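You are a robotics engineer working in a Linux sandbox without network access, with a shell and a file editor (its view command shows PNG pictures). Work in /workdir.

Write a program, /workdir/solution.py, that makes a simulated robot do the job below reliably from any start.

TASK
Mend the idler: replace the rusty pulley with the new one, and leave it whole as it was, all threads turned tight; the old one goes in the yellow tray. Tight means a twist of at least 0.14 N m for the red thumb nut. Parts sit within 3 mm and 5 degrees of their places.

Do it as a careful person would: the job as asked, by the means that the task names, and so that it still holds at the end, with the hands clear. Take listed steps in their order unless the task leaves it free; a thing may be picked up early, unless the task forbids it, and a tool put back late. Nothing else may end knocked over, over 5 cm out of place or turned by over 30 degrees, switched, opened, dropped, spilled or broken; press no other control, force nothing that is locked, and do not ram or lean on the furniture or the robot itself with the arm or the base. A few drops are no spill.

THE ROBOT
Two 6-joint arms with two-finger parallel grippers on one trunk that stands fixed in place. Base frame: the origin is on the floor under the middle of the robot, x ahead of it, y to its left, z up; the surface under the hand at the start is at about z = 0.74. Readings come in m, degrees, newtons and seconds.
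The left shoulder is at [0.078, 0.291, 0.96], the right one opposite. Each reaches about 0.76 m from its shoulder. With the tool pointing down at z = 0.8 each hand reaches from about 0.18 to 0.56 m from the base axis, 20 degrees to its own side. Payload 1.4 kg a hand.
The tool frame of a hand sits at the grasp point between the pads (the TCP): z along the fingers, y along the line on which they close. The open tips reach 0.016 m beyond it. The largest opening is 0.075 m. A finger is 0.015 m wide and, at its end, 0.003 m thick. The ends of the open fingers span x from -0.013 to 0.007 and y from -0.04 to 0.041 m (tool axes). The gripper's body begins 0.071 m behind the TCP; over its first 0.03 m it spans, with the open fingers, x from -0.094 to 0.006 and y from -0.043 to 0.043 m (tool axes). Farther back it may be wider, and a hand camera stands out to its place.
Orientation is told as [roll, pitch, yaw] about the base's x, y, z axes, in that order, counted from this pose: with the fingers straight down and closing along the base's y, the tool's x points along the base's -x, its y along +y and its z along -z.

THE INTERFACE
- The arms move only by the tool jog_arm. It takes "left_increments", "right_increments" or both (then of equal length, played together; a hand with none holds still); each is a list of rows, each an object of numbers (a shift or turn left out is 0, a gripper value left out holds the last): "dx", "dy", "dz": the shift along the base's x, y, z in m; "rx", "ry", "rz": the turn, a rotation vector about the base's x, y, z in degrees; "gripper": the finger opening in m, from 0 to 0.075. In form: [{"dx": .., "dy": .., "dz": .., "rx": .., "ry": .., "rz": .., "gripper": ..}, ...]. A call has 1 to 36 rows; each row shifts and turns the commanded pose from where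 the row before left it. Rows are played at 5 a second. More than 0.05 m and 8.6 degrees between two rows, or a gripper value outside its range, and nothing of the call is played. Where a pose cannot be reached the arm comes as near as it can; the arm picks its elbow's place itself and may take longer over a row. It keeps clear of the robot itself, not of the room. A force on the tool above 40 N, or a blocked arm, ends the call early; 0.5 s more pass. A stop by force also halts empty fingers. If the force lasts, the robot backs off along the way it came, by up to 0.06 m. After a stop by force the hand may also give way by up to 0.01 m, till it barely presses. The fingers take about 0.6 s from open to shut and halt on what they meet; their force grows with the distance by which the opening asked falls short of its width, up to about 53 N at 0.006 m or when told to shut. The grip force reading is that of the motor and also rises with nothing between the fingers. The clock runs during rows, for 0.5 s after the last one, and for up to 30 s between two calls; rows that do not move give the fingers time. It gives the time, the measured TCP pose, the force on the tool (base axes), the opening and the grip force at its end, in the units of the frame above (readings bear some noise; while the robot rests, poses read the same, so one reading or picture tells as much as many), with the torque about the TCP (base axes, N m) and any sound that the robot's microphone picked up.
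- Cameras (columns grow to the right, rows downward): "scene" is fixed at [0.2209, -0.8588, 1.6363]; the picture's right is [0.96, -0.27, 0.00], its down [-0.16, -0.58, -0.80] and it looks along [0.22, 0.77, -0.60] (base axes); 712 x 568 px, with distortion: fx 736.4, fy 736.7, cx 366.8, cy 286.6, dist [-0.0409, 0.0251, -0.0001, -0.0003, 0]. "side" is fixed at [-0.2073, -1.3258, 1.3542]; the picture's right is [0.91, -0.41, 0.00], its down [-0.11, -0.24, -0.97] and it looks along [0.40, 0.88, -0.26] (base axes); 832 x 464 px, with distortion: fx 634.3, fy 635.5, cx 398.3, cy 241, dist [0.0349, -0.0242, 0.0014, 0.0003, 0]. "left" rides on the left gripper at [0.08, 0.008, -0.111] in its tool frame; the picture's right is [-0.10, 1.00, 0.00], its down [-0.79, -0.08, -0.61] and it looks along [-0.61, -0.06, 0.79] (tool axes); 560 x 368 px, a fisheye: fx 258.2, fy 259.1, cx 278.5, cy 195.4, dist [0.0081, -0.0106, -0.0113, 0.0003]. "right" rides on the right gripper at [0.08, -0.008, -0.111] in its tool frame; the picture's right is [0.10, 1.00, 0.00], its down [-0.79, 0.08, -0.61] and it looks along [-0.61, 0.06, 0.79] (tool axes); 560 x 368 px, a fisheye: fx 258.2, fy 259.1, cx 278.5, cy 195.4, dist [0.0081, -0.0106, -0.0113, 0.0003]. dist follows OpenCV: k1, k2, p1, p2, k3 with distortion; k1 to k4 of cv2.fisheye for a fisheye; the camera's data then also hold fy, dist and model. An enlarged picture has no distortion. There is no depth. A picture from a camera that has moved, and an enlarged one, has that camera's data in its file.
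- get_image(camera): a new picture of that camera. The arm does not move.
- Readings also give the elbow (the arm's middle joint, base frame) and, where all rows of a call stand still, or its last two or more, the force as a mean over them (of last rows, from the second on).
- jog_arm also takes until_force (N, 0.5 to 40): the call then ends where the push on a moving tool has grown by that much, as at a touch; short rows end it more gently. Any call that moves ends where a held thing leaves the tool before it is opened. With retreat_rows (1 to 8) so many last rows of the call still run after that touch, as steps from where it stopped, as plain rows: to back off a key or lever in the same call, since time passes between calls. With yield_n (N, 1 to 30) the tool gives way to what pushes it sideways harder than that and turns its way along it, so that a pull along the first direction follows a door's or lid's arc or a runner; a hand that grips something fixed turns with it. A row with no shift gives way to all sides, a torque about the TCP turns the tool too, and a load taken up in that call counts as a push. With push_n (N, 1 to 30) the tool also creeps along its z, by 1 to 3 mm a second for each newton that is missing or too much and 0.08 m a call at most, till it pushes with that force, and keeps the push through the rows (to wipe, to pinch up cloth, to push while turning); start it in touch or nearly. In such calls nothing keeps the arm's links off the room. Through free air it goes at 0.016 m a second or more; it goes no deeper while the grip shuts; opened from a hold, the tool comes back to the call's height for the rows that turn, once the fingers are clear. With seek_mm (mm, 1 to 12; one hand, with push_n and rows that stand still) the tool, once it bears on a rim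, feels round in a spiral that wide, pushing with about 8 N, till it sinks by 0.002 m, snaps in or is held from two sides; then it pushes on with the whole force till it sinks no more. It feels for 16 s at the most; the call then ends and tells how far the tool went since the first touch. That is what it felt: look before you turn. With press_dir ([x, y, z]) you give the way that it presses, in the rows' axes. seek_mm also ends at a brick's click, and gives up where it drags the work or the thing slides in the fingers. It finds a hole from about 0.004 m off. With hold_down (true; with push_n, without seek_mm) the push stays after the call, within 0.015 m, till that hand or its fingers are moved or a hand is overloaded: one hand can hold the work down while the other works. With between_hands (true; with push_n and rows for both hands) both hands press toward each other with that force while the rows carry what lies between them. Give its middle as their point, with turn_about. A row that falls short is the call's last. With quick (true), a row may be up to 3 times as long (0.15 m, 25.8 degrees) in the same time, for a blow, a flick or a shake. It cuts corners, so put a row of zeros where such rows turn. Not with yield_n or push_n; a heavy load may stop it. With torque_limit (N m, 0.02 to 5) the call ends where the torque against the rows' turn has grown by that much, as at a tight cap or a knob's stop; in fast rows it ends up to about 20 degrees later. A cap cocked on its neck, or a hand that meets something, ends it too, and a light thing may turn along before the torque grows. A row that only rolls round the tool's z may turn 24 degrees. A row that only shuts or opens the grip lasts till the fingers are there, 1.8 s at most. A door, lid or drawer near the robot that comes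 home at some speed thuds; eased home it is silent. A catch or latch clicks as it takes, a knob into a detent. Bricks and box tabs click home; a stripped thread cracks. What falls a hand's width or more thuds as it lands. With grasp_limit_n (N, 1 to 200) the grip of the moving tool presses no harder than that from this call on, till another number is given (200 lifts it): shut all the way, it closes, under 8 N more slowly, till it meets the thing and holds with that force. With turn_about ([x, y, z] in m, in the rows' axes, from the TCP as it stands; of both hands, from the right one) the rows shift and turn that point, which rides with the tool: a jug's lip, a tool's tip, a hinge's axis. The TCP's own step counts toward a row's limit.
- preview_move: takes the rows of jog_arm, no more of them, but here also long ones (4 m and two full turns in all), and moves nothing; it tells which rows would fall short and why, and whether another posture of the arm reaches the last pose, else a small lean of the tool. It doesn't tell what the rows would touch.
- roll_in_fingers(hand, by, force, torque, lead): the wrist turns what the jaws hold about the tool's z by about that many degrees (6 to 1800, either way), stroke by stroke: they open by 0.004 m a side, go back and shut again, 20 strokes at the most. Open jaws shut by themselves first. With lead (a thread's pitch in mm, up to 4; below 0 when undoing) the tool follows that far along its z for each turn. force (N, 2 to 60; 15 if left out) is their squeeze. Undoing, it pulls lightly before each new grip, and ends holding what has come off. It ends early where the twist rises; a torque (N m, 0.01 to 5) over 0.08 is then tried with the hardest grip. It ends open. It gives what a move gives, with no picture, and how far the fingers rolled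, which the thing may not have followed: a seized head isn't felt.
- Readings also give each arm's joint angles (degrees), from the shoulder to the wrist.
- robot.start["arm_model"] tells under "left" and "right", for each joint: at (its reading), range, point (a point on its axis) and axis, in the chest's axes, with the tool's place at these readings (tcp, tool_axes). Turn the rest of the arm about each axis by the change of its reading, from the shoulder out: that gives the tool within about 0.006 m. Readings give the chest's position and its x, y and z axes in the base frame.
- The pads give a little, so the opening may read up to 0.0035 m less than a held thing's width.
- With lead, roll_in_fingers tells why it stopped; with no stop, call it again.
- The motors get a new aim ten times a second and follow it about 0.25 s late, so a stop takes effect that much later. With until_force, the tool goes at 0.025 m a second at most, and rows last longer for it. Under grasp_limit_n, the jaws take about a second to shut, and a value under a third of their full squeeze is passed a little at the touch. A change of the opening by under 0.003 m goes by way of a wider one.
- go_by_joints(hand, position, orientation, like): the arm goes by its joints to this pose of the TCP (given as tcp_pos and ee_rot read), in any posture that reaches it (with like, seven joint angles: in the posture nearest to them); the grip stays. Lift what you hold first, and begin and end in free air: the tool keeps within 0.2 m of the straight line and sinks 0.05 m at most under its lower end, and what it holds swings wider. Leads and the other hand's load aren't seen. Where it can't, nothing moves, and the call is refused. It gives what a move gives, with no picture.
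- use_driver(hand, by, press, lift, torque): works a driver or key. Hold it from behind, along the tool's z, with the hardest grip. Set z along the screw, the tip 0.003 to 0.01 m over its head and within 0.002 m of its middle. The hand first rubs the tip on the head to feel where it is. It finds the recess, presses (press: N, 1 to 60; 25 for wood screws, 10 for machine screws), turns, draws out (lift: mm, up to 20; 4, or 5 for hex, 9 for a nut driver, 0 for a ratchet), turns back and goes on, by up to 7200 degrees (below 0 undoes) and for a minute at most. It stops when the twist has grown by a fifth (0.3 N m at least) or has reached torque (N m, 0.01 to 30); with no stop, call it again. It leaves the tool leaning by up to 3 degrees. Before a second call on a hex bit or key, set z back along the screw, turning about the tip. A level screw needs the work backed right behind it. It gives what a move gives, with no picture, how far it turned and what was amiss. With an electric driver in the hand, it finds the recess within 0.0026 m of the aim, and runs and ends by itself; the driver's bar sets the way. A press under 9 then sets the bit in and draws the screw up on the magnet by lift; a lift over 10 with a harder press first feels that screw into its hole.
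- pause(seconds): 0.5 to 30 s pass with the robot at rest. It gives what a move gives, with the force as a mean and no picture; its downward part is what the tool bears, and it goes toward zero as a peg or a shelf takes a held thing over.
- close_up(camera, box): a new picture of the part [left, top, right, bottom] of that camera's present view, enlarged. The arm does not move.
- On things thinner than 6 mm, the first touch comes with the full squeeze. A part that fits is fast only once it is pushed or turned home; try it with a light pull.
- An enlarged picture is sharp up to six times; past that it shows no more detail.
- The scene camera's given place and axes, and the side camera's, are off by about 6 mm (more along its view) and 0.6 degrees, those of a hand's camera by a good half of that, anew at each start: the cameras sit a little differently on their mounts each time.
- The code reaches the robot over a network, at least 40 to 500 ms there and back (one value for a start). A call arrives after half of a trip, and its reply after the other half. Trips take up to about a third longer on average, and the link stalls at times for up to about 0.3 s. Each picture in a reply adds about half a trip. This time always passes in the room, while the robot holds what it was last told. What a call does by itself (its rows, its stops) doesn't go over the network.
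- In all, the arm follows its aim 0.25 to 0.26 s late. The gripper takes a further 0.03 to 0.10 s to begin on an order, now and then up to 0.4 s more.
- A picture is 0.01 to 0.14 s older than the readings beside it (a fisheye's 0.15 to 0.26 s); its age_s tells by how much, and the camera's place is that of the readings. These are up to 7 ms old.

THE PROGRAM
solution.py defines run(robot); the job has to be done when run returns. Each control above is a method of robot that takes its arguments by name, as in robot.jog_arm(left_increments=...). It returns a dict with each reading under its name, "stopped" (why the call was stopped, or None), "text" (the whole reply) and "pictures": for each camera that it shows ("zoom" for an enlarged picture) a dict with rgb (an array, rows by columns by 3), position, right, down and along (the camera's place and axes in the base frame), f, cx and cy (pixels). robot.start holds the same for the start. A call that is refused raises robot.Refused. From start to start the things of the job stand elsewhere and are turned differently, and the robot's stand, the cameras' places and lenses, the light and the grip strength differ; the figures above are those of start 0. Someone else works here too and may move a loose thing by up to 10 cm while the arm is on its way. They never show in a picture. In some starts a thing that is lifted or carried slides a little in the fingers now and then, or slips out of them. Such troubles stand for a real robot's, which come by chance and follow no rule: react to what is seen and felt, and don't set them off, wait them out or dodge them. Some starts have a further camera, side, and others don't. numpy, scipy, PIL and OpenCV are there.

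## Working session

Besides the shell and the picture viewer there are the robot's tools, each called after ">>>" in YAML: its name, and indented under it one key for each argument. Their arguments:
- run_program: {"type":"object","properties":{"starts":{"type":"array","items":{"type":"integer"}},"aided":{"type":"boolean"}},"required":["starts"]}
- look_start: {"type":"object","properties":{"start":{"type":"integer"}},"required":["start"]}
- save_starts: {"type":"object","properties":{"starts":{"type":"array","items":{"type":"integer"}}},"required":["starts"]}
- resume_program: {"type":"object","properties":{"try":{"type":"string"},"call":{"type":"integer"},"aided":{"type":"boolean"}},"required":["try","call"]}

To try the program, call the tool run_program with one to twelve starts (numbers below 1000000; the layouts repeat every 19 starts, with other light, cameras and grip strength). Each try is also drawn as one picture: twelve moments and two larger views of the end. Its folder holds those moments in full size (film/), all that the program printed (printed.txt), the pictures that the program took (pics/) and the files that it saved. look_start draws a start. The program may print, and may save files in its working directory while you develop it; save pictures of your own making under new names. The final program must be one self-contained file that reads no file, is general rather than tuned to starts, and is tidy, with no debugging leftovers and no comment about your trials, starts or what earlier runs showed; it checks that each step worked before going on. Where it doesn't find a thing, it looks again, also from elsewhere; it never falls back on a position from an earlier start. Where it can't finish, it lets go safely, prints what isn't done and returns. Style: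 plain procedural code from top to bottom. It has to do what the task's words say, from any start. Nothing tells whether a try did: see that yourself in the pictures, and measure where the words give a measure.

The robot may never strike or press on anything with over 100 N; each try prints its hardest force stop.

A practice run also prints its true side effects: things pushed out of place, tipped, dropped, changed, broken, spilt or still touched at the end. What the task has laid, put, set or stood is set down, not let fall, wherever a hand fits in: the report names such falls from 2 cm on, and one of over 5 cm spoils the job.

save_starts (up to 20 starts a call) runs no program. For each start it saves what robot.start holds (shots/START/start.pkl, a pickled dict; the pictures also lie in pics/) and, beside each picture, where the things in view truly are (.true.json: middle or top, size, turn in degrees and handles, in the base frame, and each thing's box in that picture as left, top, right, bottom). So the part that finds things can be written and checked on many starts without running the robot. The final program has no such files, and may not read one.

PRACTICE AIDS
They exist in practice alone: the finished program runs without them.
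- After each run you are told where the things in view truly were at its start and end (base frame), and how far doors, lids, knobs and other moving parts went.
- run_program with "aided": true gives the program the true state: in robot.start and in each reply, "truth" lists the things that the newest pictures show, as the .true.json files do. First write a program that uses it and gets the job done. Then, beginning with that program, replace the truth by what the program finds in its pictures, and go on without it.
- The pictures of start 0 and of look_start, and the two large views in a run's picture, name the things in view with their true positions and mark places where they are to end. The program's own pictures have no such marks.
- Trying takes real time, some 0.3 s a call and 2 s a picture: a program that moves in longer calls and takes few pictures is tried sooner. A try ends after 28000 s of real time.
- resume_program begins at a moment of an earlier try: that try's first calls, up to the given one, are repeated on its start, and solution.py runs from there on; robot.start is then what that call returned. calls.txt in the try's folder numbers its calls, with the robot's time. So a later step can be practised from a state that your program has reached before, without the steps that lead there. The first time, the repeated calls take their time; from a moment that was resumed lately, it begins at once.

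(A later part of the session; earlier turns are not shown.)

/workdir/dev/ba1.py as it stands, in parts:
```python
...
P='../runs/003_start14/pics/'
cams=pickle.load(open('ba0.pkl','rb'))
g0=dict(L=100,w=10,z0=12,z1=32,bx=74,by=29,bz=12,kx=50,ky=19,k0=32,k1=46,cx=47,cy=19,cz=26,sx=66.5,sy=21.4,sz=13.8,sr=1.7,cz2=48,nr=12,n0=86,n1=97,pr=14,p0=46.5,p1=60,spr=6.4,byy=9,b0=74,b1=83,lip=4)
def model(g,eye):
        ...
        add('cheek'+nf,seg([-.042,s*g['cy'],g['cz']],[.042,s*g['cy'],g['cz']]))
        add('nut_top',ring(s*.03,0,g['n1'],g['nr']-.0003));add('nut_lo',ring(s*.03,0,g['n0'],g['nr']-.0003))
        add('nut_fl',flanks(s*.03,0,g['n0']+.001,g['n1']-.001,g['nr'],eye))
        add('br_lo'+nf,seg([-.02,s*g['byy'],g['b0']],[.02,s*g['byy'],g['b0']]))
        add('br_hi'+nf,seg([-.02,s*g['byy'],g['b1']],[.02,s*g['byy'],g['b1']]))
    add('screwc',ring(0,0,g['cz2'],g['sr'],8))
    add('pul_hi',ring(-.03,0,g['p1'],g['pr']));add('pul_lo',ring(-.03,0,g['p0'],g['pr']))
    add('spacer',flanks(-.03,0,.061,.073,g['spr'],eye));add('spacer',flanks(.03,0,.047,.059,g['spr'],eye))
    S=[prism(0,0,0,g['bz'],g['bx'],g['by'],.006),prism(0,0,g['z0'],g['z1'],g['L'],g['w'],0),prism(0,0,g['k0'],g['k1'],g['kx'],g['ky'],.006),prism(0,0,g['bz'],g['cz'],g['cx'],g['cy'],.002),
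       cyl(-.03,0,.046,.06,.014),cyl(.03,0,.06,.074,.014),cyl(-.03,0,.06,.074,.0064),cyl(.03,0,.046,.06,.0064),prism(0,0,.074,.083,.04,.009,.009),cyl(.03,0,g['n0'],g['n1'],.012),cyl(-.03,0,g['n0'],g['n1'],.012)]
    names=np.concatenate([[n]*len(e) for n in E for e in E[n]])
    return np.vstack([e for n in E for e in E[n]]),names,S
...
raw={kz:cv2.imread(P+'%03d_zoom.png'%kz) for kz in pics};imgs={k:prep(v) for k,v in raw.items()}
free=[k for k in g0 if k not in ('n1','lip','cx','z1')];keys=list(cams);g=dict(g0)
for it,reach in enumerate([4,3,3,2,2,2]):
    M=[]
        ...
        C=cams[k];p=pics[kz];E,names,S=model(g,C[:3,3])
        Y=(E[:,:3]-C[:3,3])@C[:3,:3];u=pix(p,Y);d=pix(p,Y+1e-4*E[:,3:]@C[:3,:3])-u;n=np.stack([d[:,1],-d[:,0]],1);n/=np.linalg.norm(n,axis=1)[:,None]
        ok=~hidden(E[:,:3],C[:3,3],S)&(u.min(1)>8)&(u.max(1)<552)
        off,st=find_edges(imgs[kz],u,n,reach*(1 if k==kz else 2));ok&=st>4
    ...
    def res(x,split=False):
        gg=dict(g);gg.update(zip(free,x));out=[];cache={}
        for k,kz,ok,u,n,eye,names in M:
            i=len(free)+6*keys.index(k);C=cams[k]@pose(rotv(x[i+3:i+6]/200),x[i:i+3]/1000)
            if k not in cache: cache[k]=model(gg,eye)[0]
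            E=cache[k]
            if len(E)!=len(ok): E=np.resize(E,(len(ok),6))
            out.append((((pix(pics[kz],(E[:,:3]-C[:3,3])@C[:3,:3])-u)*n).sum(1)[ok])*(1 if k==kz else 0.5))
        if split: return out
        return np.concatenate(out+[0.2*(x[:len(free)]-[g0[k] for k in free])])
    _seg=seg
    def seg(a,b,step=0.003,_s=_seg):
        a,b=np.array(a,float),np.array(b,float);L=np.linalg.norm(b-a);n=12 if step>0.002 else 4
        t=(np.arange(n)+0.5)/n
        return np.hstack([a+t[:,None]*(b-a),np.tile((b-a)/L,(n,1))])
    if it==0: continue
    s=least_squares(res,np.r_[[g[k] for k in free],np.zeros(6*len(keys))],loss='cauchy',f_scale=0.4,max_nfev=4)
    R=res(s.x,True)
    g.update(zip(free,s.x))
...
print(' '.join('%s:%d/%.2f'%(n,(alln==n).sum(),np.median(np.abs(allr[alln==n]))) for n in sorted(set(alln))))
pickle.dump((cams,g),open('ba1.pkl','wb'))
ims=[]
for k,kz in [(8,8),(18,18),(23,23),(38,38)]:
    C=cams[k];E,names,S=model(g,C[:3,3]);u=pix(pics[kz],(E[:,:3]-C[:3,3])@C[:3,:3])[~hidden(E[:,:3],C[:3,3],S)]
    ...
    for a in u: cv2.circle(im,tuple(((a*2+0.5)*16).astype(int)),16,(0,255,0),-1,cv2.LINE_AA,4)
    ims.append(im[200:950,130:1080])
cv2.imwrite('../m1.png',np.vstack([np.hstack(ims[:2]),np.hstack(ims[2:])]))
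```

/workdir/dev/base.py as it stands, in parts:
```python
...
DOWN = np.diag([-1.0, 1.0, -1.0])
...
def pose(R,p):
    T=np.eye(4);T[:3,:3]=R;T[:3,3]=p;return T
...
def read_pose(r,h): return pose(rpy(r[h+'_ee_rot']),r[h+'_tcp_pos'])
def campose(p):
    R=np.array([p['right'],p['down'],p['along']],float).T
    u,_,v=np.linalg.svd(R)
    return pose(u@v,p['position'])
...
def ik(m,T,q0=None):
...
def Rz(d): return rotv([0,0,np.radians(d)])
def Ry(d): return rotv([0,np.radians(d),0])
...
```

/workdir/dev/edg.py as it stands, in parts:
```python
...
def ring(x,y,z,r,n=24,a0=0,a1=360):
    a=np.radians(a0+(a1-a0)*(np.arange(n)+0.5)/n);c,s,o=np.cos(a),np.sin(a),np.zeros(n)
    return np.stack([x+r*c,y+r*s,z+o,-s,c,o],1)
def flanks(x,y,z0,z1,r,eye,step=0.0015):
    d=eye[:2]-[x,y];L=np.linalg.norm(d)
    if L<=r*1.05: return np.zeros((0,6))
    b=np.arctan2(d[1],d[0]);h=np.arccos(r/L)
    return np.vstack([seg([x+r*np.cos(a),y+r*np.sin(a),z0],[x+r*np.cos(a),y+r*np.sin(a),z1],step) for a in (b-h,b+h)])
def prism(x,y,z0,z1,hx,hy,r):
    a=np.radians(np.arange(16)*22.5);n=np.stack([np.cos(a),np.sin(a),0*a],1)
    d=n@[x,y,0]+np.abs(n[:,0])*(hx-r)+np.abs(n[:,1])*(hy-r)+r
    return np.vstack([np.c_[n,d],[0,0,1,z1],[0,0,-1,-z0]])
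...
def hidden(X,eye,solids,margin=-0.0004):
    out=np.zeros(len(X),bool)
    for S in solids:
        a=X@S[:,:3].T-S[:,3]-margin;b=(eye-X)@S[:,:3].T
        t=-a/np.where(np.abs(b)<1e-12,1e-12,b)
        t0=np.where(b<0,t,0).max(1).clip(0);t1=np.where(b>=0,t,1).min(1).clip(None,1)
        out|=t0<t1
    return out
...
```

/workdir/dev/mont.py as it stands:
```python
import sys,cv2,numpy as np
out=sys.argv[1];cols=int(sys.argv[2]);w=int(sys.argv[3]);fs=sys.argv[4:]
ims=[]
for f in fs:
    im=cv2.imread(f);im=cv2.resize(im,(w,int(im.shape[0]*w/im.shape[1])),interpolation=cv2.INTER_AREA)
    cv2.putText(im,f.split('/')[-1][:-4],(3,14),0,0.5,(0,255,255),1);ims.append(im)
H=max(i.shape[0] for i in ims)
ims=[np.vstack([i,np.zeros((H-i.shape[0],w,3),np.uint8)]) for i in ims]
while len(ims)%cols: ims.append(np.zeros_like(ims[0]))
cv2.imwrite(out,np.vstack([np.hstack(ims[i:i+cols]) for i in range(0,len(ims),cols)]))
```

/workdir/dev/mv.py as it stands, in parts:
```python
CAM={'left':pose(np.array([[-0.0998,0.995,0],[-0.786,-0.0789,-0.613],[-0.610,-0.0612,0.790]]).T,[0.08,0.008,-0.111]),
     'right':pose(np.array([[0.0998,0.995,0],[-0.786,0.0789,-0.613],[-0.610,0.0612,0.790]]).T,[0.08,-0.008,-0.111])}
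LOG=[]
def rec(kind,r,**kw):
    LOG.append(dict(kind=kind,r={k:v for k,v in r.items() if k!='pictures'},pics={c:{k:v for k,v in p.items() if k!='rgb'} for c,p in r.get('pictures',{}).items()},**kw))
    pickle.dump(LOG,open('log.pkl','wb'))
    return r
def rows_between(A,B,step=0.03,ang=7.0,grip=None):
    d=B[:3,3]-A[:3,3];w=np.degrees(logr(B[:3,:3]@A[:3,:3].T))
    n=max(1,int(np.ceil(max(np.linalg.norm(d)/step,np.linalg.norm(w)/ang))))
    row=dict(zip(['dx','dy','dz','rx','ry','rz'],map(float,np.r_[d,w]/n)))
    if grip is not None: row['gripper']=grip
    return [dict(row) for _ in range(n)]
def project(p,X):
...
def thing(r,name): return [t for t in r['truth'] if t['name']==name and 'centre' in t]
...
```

View /workdir/m1.png

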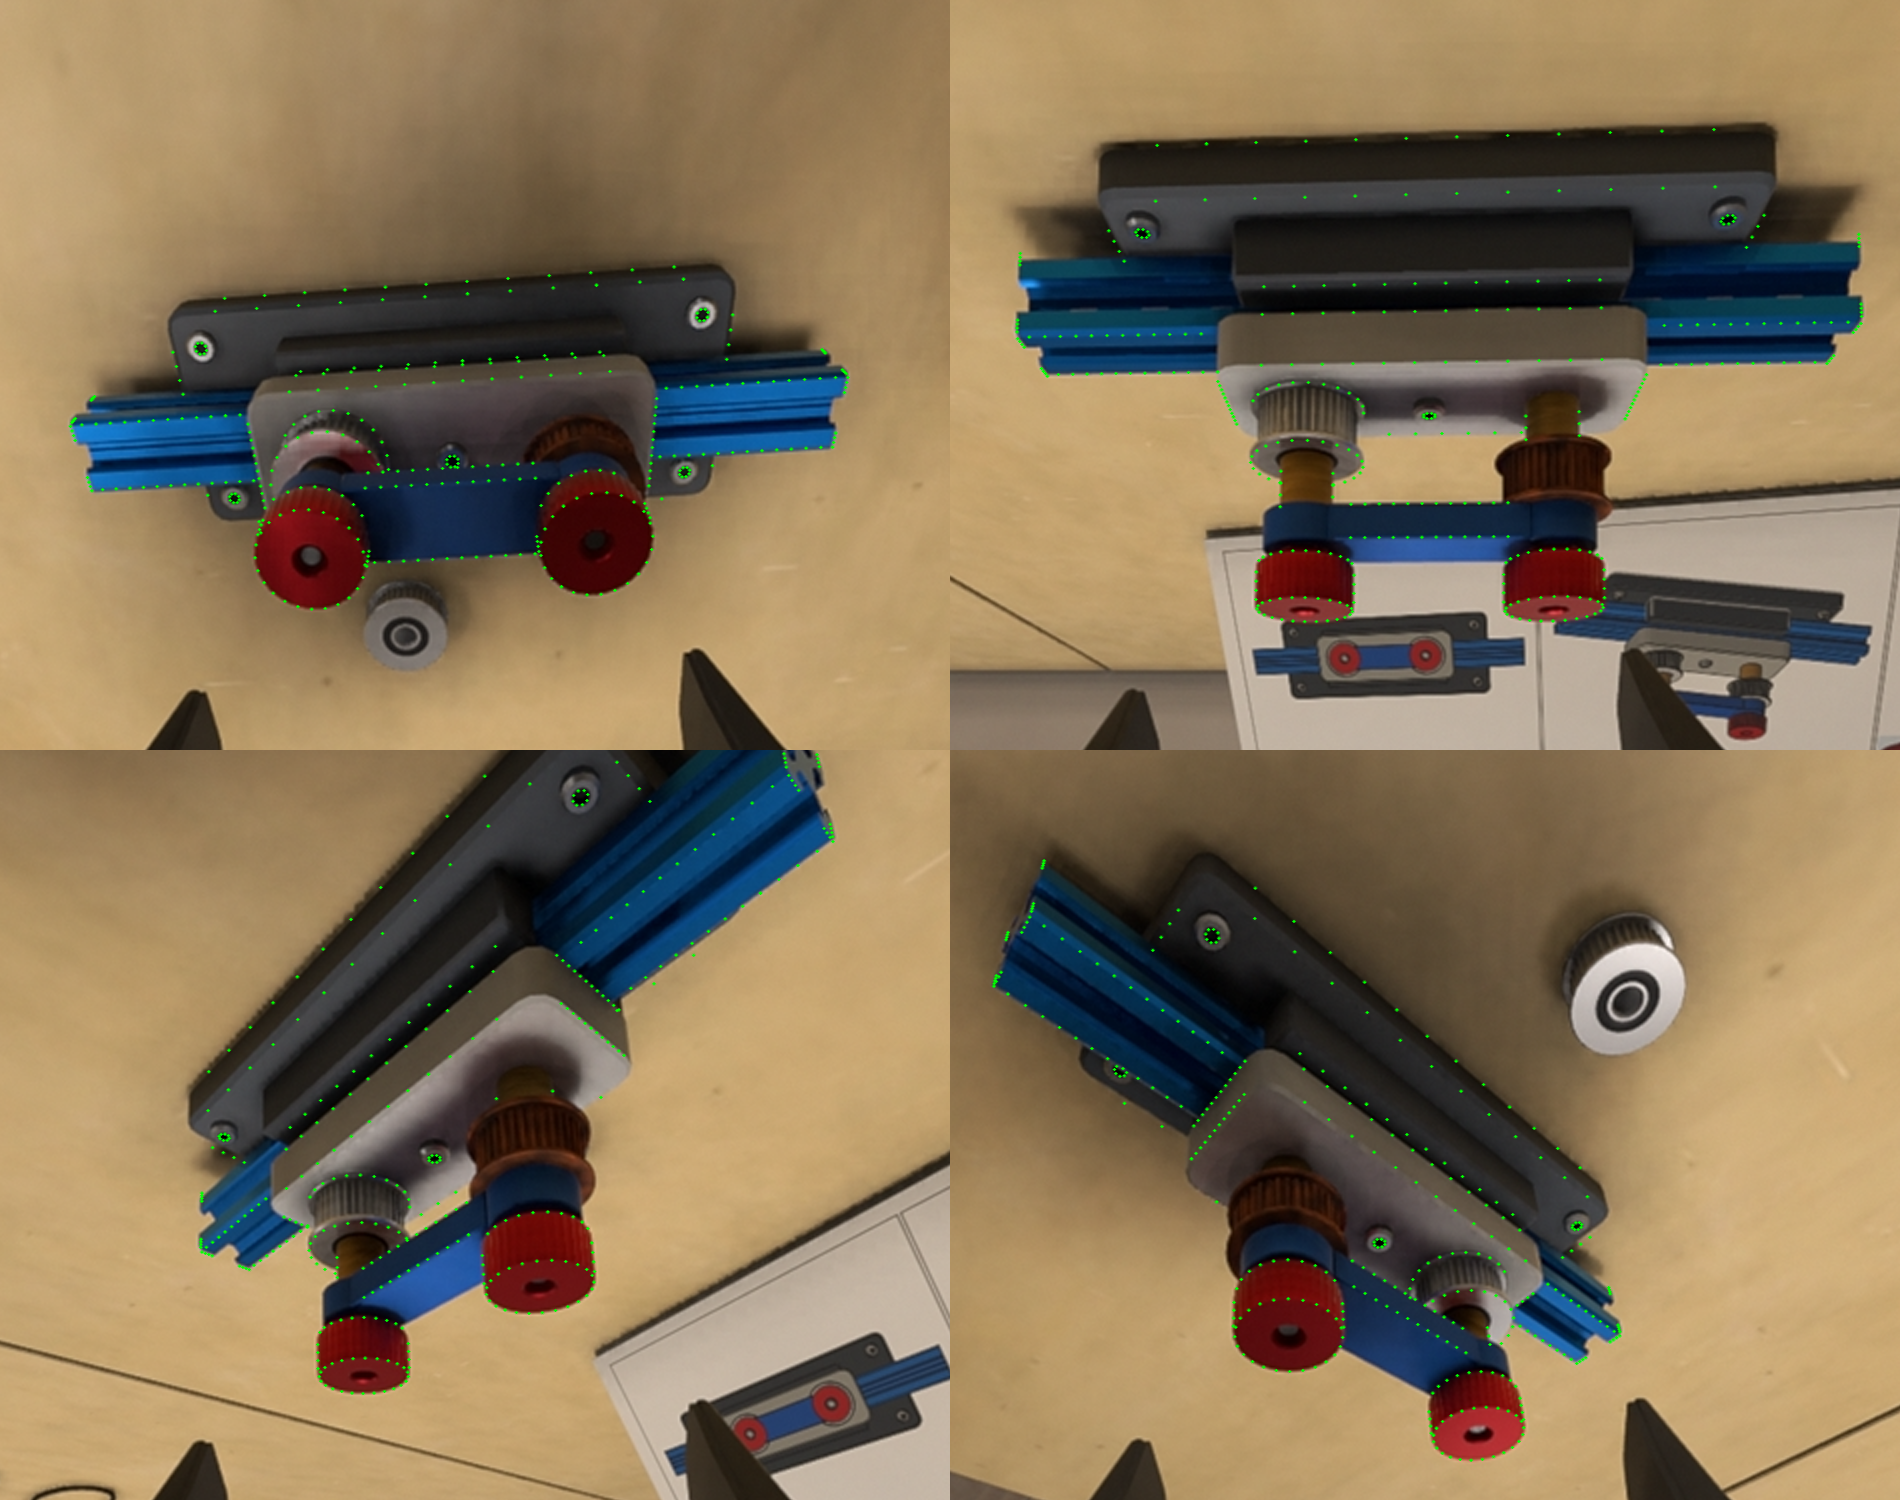

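```bash
cd /workdir/dev && python3 - <<'E'
s=open('ba1.py').read()
a=s.index('g0=dict');b=s.index('    S=[prism')
new='''g0=dict(L=100,w=10,z0=12,z1=32,rc=1.2,bx=74,by=29,bz=12,bc=1.0,kx=50,ky=18,k0=32.3,k1=45.5,kyn=18,k1n=45,kc=0.7,cx=47,cy=17,cz=26,sx=66,sy=21,sz=14.5,sr=1.5,cz2=48.5,nr=11.9,nrt=11.7,n0=86,n1=97,pr=14,p0=46.5,p1=60,spr=6.4,byy=9,b0=74,b1=82,kxn=50)
def roll(a,b,r,out,eye):
    a,b,out=np.array(a,float),np.array(b,float),np.array(out,float)
    n=np.cross(b-a,eye-a);n/=np.linalg.norm(n);n*=np.sign(n@out)
    ok=(n*out).min()>-0.05
    return seg(a+r*n,b+r*n) if ok else np.zeros((0,6))
def model(g,eye):
    g={k:v/1000 for k,v in g.items()};E={};add=lambda n,e:E.setdefault(n,[]).append(e)
    for s in (1,-1):
        for t in (1,-1):
            c=g['rc']
            for nm,z,up,x0 in (('rail_lo',g['z0']+c,-1,.053),('rail_hi',g['z1']-c,1,.053)):
                add(nm,roll([s*x0,t*(g['w']-c),z],[s*(g['L']-.001),t*(g['w']-c),z],c,[0,t,up],eye))
            add('railend',seg([s*g['L'],t*0.0045,g['z1']],[s*g['L'],t*0.0085,g['z1']],0.0015))
            add('railendv',seg([s*g['L'],t*g['w'],g['z1']-.0015],[s*g['L'],t*g['w'],g['z1']-.005],0.0015))
            add('railendv',seg([s*g['L'],t*g['w'],g['z0']+.0015],[s*g['L'],t*g['w'],g['z0']+.005],0.0015))
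            add('screw',ring(s*g['sx'],t*g['sy'],g['sz'],g['sr'],8))
        near=s*eye[1]>g['ky'];ne=s*eye[0]>g['kx'];nf='N' if near else 'F'
        c=g['bc']
        add('base_lo',roll([-.066,s*g['by'],0],[.066,s*g['by'],0],0,[0,s,-1],eye))
        add('base_hi',roll([-.066,s*(g['by']-c),g['bz']-c],[.066,s*(g['by']-c),g['bz']-c],c,[0,s,1],eye))
        add('baseend_hi',roll([s*(g['bx']-c),-.022,g['bz']-c],[s*(g['bx']-c),.022,g['bz']-c],c,[s,0,1],eye))
        c=g['kc']
        add('blk_lo',roll([-.042,s*g['ky'],g['k0']],[.042,s*g['ky'],g['k0']],0,[0,s,-1],eye))
        add('blk_hiF',roll([-.042,s*(g['ky']-c),g['k1']-c],[.042,s*(g['ky']-c),g['k1']-c],c,[0,s,1],eye))
        add('blkend_lo',roll([s*g['kx'],-.012,g['k0']],[s*g['kx'],.012,g['k0']],0,[s,0,-1],eye))
        add('blkend_hiF',roll([s*(g['kx']-c),-.012,g['k1']-c],[s*(g['kx']-c),.012,g['k1']-c],c,[s,0,1],eye))
        if near: add('blk_hiN',seg([-.042,s*g['kyn'],g['k1n']],[.042,s*g['kyn'],g['k1n']]))
        if ne: add('blkend_hiN',seg([s*g['kxn'],-.012,g['k1n']],[s*g['kxn'],.012,g['k1n']]))
        add('nut_top',ring(s*.03,0,g['n1'],g['nrt']));add('nut_lo',ring(s*.03,0,g['n0'],g['nrt']))
        add('nut_fl',flanks(s*.03,0,g['n0']+.001,g['n1']-.001,g['nr'],eye))
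        add('br_lo'+nf,seg([-.02,s*g['byy'],g['b0']],[.02,s*g['byy'],g['b0']]))
        add('br_hi'+nf,seg([-.02,s*g['byy'],g['b1']],[.02,s*g['byy'],g['b1']]))
    add('screwc',ring(0,0,g['cz2'],g['sr'],8))
    add('pul_hi',ring(-.03,0,g['p1'],g['pr']));add('pul_lo',ring(-.03,0,g['p0'],g['pr']))
    add('spacer',flanks(-.03,0,.061,.073,g['spr'],eye));add('spacer',flanks(.03,0,.047,.059,g['spr'],eye))
'''
s=s[:a]+new+s[b:]
s=s.replace("cams=pickle.load(open('ba0.pkl','rb'))","cams=pickle.load(open('ba1.pkl','rb'))[0]").replace("pickle.dump((cams,g),open('ba1.pkl'","pickle.dump((cams,g),open('ba2.pkl'")
s=s.replace("('n1','lip','cx','z1')","('n1','cx','cy','cz')").replace("[4,3,3,2,2,2]","[3,3,2,2,2,2,2,2]")
s=s.replace("prism(0,0,0,g['bz'],g['bx'],g['by'],.006),prism(0,0,g['z0'],g['z1'],g['L'],g['w'],0),prism(0,0,g['k0'],g['k1'],g['kx'],g['ky'],.006)","prism(0,0,0,g['bz']-.0005,g['bx'],g['by'],.006),prism(0,0,g['z0']+.0004,g['z1']-.0004,g['L'],g['w']-.0004,0),prism(0,0,g['k0'],g['k1']-.0006,g['kx']-.0004,g['ky']-.0004,.006)")
s=s.replace("0.2*(x[:len(free)]","0.5*(x[:len(free)]")
open('ba2.py','w').write(s)
E
python3 ba2.py
```

```text
1 0.34482131500912805
2 0.3182042762637156
3 0.3182042762637156
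4 0.3182042762637156
5 0.3182042762637156
6 0.3182042762637156
7 0.3182042762637156
{'L': 99.6, 'w': 9.99, 'z0': 12.19, 'z1': 31.3, 'rc': 1.28, 'bx': 74.13, 'by': 30.0, 'bz': 11.91, 'bc': 1.03, 'kx': 49.97, 'ky': 17.99, 'k0': 32.53, 'k1': 45.53, 'kyn': 17.85, 'k1n': 43.46, 'kc': 0.67, 'cx': 47.0, 'cy': 17.0, 'cz': 26.0, 'sx': 65.98, 'sy': 20.99, 'sz': 14.54, 'sr': 1.48, 'cz2': 48.63, 'nr': 11.87, 'nrt': 11.56, 'n0': 86.04, 'n1': 97.0, 'pr': 13.62, 'p0': 46.74, 'p1': 59.77, 'spr': 6.41, 'byy': 8.86, 'b0': 74.08, 'b1': 82.19, 'kxn': 50.38}
base_hi:101/0.53 base_lo:111/0.72 baseend_hi:58/0.88 blk_hiF:126/0.16 blk_hiN:108/0.80 blk_lo:163/0.26 blkend_hiF:182/0.30 blkend_hiN:26/0.45 blkend_lo:112/0.34 br_hiF:92/0.24 br_hiN:167/0.23 br_loN:168/0.24 nut_fl:241/0.27 nut_lo:275/0.32 nut_top:654/0.28 pul_hi:228/0.37 pul_lo:49/0.60 rail_hi:233/0.40 rail_lo:179/0.28 railend:121/0.55 railendv:173/0.27 screw:208/0.17 screwc:92/0.43 spacer:55/0.34
```

```bash
cd /workdir/dev && python3 - <<'E'
s=open('ba2.py').read()
a=s.index("    s=least_squares(res");b=s.index("    R=res(s.x,True)")
s=s[:a]+'''    class s: pass
    x=np.r_[[g[k] for k in free],np.zeros(6*len(keys))];r=res(x)
    Jm=np.stack([(res(x+1e-3*e)-r)/1e-3 for e in np.eye(len(x))],1);d=np.zeros(len(x))
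    for _ in range(8):
        w=1/(1+((r+Jm@d)/0.4)**2);w[-len(free):]=1
        d=-np.linalg.solve(Jm.T@(w[:,None]*Jm),Jm.T@(w*r))
    s.x=x+d;s.fun=res(s.x)
'''+s[b:]
s=s.replace("ok=(n*out).min()>-0.05\n    return seg(a+r*n,b+r*n) if ok else np.zeros((0,6))","ok=(n*out).min()>-0.05\n    return seg(a+r*n,b+r*n)+([0,0,0,0,0,0] if ok else [0,0,-5,0,0,0])")
s=s.replace("near=s*eye[1]>g['ky'];ne=s*eye[0]>g['kx']","near=s*eye[1]>.018;ne=s*eye[0]>.05")
s=s.replace("ok=~hidden(E[:,:3],C[:3,3],S)&","ok=(E[:,2]>-1)&~hidden(E[:,:3],C[:3,3],S)&")
s=s.replace("kxn=50)","kxn=50,du=0,dv=0)").replace("pix(pics[kz],(E[:,:3]-C[:3,3])@C[:3,:3])-u)","pix(pics[kz],(E[:,:3]-C[:3,3])@C[:3,:3])+[gg['du'],gg['dv']]-u)")
s=s.replace("u=pix(p,Y);d=pix(p,Y+1e-4*E[:,3:]@C[:3,:3])-u;","u=pix(p,Y);d=pix(p,Y+1e-4*E[:,3:]@C[:3,:3])-u;u=u+[g['du'],g['dv']];")
s=s.replace("[3,3,2,2,2,2,2,2]","[3,3,3,2,2,2,2,2,2,2]")
s=s.replace("[(8,8),(18,18),(23,23),(38,38)]","[(13,15),(18,19),(23,24),(38,39)]").replace("im[200:950,130:1080]","cv2.resize(im,(800,800))")
open('ba2.py','w').write(s)
E
python3 ba2.py
```

```text
1 0.20635546517430836
2 0.1792528935896265
3 0.16766146732677065
4 0.1674909700495932
5 0.1698334502698811
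6 0.16810085807067485
7 0.17574212279049617
8 0.16575879648941808
9 0.16909056513974613
{'L': 99.89, 'w': 10.09, 'z0': 11.41, 'z1': 31.25, 'rc': 2.07, 'bx': 74.94, 'by': 29.9, 'bz': 10.52, 'bc': 0.29, 'kx': 50.11, 'ky': 18.07, 'k0': 32.39, 'k1': 45.1, 'kyn': 18.01, 'k1n': 44.49, 'kc': 0.79, 'cx': 47.0, 'cy': 17.0, 'cz': 26.0, 'sx': 66.08, 'sy': 21.03, 'sz': 14.27, 'sr': 1.48, 'cz2': 48.27, 'nr': 11.87, 'nrt': 11.56, 'n0': 85.92, 'n1': 97.0, 'pr': 13.78, 'p0': 46.42, 'p1': 59.73, 'spr': 6.4, 'byy': 8.92, 'b0': 73.95, 'b1': 82.01, 'kxn': 50.05, 'du': -0.26, 'dv': -0.49}
base_hi:102/0.07 base_lo:113/0.47 baseend_hi:55/0.10 blk_hiF:125/0.10 blk_hiN:152/0.04 blk_lo:163/0.10 blkend_hiF:182/0.26 blkend_hiN:90/0.15 blkend_lo:113/0.27 br_hiF:92/0.16 br_hiN:166/0.13 br_loN:168/0.20 nut_fl:241/0.26 nut_lo:275/0.20 nut_top:659/0.14 pul_hi:60/0.56 pul_lo:98/0.49 rail_hi:233/0.20 rail_lo:181/0.22 railend:128/0.11 railendv:173/0.28 screw:206/0.12 screwc:91/0.34 spacer:52/0.36
```

View /workdir/m1.png

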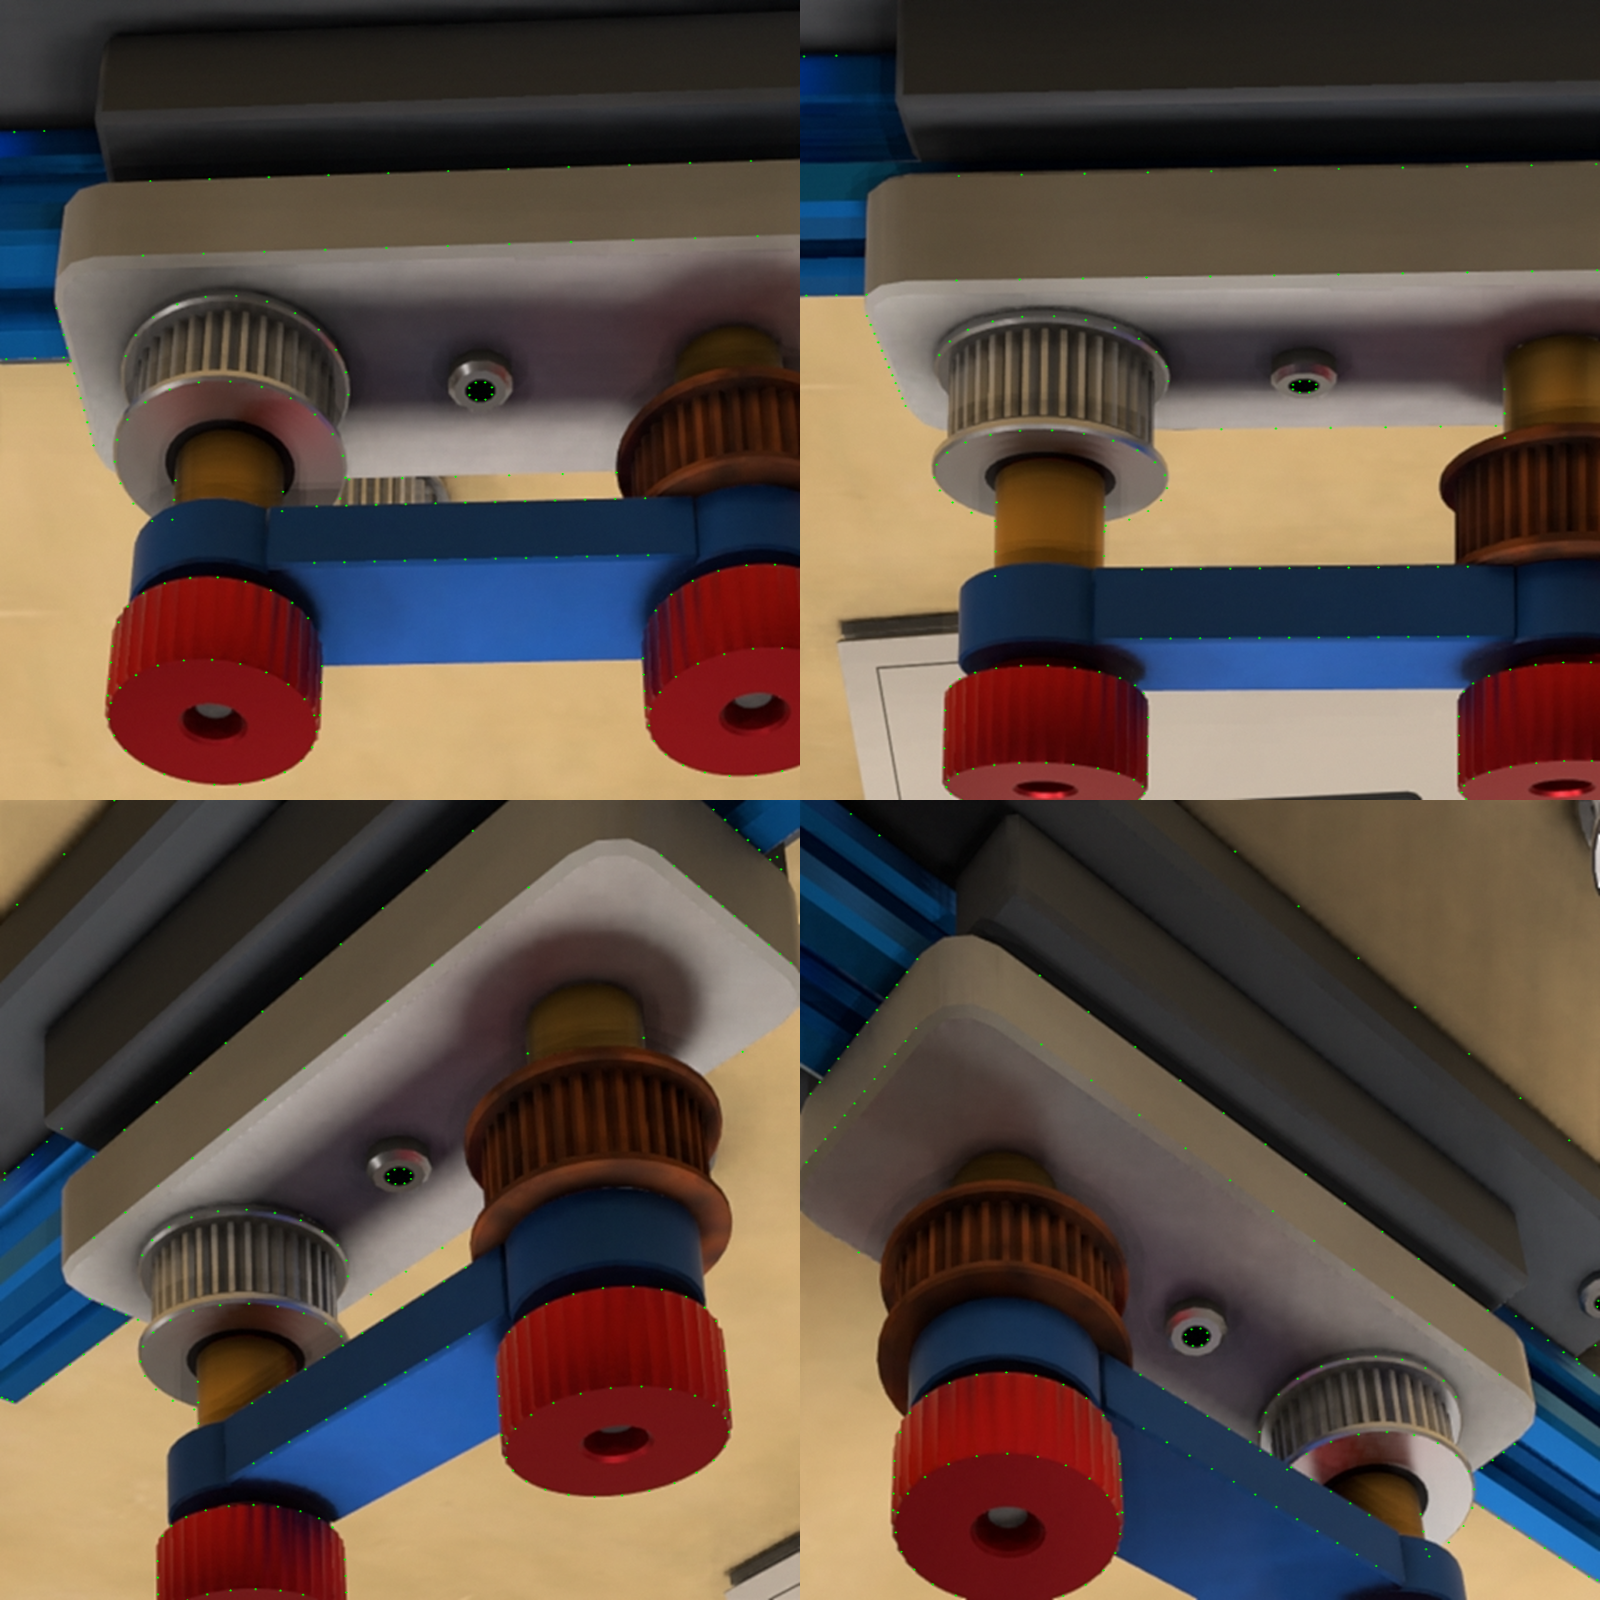

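```bash
cd /workdir/dev && cat >> mv.py <<'E'
PICS=[]
def snap(robot,cam,box=None,**kw):
    r=robot.close_up(camera=cam,box=[int(round(b)) for b in box]) if box is not None else robot.get_image(camera=cam)
    p=list(r['pictures'].values())[0]
    n=len(LOG);cv2.imwrite('p%03d.png'%n,p['rgb'][...,::-1]);rec('pic',r,cam=cam,n=n,**kw)
    return p
def boxfor(lens,C,X,pad=8,least=94):
    p=dict(lens);p.update(position=C[:3,3],right=C[:3,0],down=C[:3,1],along=C[:3,2])
    u=project(p,X);H,W=lens['rgb'].shape[:2];lo=np.maximum(u.min(0)-pad,0);hi=np.minimum(u.max(0)+pad,[W,H]);c=(lo+hi)/2;s=np.maximum(hi-lo,least)/2
    c=np.clip(c,s,np.array([W,H])-s)
    return [*(c-s),*(c+s)]
E
cat > e2.py <<'E'
def run(robot):
    r=robot.start;rec('start',r)
    b=thing(r,'idler bridge')[0];c=np.array(b['centre']);I=pose(Rz(b['yaw']+180),[c[0],c[1],0.74])
    h='left' if c[1]>=0 else 'right';sg=1 if h=='left' else -1;m=r['arm_model'][h];lens=r['pictures'][h]
    cmd=read_pose(r,h)
    def go(T,grip=None,rest=2):
        nonlocal cmd,r
        r=rec('move',robot.jog_arm(**{h+'_increments':rows_between(cmd,T,grip=grip)+[{}]*rest}),cmd=T);cmd=T
    o='right' if h=='left' else 'left'
    robot.jog_arm(**{o+'_increments':rows_between(read_pose(r,o),pose(DOWN,[0.25,-sg*0.4,1.0]))})
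    T=pose(DOWN,[0.33,c[1]-sg*0.12,0.80])
    for w in (0.075,0.05,0.024,0.0):
        go(T,w,4)
        for bx in ([175,120,385,260],[185,130,279,224],[279,130,373,224]) if w>0.03 else ([232,130,326,224],[205,120,355,270]):
            snap(robot,h,bx,tag='finger')
    go(T,0.075,4)
    for cam in ('scene','side'):
        if cam in robot.start['pictures']:
            p=robot.start['pictures'][cam]
            snap(robot,cam,boxfor(p,campose(p),[T[:3,3]+[0.04,0,0.03]],least=120),tag='side')
    go(pose(DOWN,[0.33,c[1]-sg*0.12,0.9]))
    corners=np.array([[x,y,z] for x in (-.1,.1) for y in (-.03,.03) for z in (0,.04)]+[[x,0,.1] for x in (-.04,.04)])@I[:3,:3].T+I[:3,3]
    for s in (1,-1):
        n=I[:3,3]+I[:3,0]*0.03*s
        az=np.degrees(np.arctan2(n[1]-sg*0.3,n[0]-0.06))
        for dy,tilt,d in [(0,22,0),(-30,22,0),(-60,22,0),(-30,22,0),(0,22,0),(30,22,0),(60,22,0),(30,22,0),(0,22,0),(0,22,[0,0,.004]),(0,22,0),(0,22,[.003,0,0]),(0,22,0),(0,22,[0,.003,0]),(0,22,0),(0,22,[0,-.003,0]),(0,22,0),(0,32,0),(0,12,0)]:
            T=pose(Rz(az+dy)@Ry(-tilt)@DOWN,np.array([n[0],n[1],0.865])+d)
            q,e=ik(m,T,[30,50,60,70,90,0])
            if e>1e-3: print('skip',s,dy,tilt);continue
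            go(T)
            snap(robot,h,boxfor(lens,read_pose(r,h)@CAM[h],corners,pad=20),tag='idler')
E
cat base.py mv.py e2.py > ../solution.py
```

```text
(no output)
```

>>> run_program:
  starts: [5,3]
  aided: true

```text
start 5: the program ran to its end; ended at 99 s after 95 calls; force stops 0; side effects: none; picture: runs/004_start5/film.png
truly, at the start (base frame, m): pulley middle [0.428, -0.176, 0.747], turned -45.0 degrees; brass spacer middle [0.478, -0.02, 0.793], turned -90.0 degrees; pulley middle [0.478, -0.08, 0.793], turned -90.0 degrees; brass spacer middle [0.478, -0.08, 0.807], turned -90.0 degrees; idler bridge middle [0.478, -0.05, 0.819], turned -90.0 degrees; red thumb nut middle [0.478, -0.02, 0.83], turned -90.0 degrees; red thumb nut middle [0.478, -0.08, 0.83], turned -90.0 degrees; rusty pulley middle [0.478, -0.02, 0.807], turned -90.0 degrees; yellow tray top [0.438, 0.15, 0.744], turned -90.0 degrees; yellow tray middle [0.438, 0.15, 0.752], turned -90.0 degrees; leaflet middle [0.676, -0.068, 0.873], turned -99.0 degrees
truly, at the end (base frame, m): pulley middle [0.428, -0.176, 0.747], turned -45.0 degrees; brass spacer middle [0.478, -0.02, 0.793], turned -90.0 degrees; pulley middle [0.478, -0.08, 0.793], turned -90.0 degrees; brass spacer middle [0.478, -0.08, 0.807], turned -90.0 degrees; idler bridge middle [0.478, -0.05, 0.819], turned -90.0 degrees; red thumb nut middle [0.478, -0.02, 0.83], turned -90.0 degrees; red thumb nut middle [0.478, -0.08, 0.83], turned -90.0 degrees; rusty pulley middle [0.478, -0.02, 0.807], turned -90.0 degrees; yellow tray top [0.438, 0.15, 0.744], turned -90.0 degrees; leaflet middle [0.676, -0.068, 0.873], turned -99.0 degrees; yellow tray middle [0.438, 0.15, 0.752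], turned -90.0 degrees

start 3: the program ran to its end; ended at 91 s after 95 calls; force stops 0; side effects: none; picture: runs/004_start3/film.png
truly, at the start (base frame, m): pulley middle [0.362, -0.103, 0.747], turned -129.0 degrees; brass spacer middle [0.478, 0.08, 0.793], turned -90.0 degrees; pulley middle [0.478, 0.02, 0.793], turned -90.0 degrees; brass spacer middle [0.478, 0.02, 0.807], turned -90.0 degrees; idler bridge middle [0.478, 0.05, 0.819], turned -90.0 degrees; red thumb nut middle [0.478, 0.08, 0.83], turned -90.0 degrees; red thumb nut middle [0.478, 0.02, 0.83], turned -90.0 degrees; rusty pulley middle [0.478, 0.08, 0.807], turned -90.0 degrees; yellow tray top [0.438, 0.25, 0.744], turned -90.0 degrees; yellow tray middle [0.438, 0.25, 0.752], turned -90.0 degrees
truly, at the end (base frame, m): pulley middle [0.362, -0.103, 0.747], turned -129.0 degrees; brass spacer middle [0.478, 0.08, 0.793], turned -90.0 degrees; pulley middle [0.478, 0.02, 0.793], turned -90.0 degrees; brass spacer middle [0.478, 0.02, 0.807], turned -90.0 degrees; idler bridge middle [0.478, 0.05, 0.819], turned -90.0 degrees; red thumb nut middle [0.478, 0.08, 0.83], turned -90.0 degrees; red thumb nut middle [0.478, 0.02, 0.83], turned -90.0 degrees; rusty pulley middle [0.478, 0.08, 0.807], turned -90.0 degrees; yellow tray top [0.438, 0.25, 0.744], turned -90.0 degrees; leaflet middle [0.704, 0.047, 0.873], turned -103.0 degrees; yellow tray middle [0.438, 0.25, 0.752], turned -90.0 degrees
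```

```bash
ls /workdir/runs
```

```text
002_start0
003_start14
004_start3
004_start5
```

```bash
cd /workdir && python3 - <<'E'
import pickle
L=pickle.load(open('runs/004_start5/log.pkl','rb'))
print([(l['n'],l['tag'],l['cam']) for l in L if l['kind']=='pic'][:15])
E
P=runs/004_start5; python3 dev/mont.py m1.png 4 480 $P/p{002,003,004,006,010,011,013,014,016,017,020,024}.png
```

```text
[(2, 'finger', 'right'), (3, 'finger', 'right'), (4, 'finger', 'right'), (6, 'finger', 'right'), (7, 'finger', 'right'), (8, 'finger', 'right'), (10, 'finger', 'right'), (11, 'finger', 'right'), (13, 'finger', 'right'), (14, 'finger', 'right'), (16, 'side', 'scene'), (17, 'side', 'side'), (20, 'idler', 'right'), (22, 'idler', 'right'), (24, 'idler', 'right')]
```

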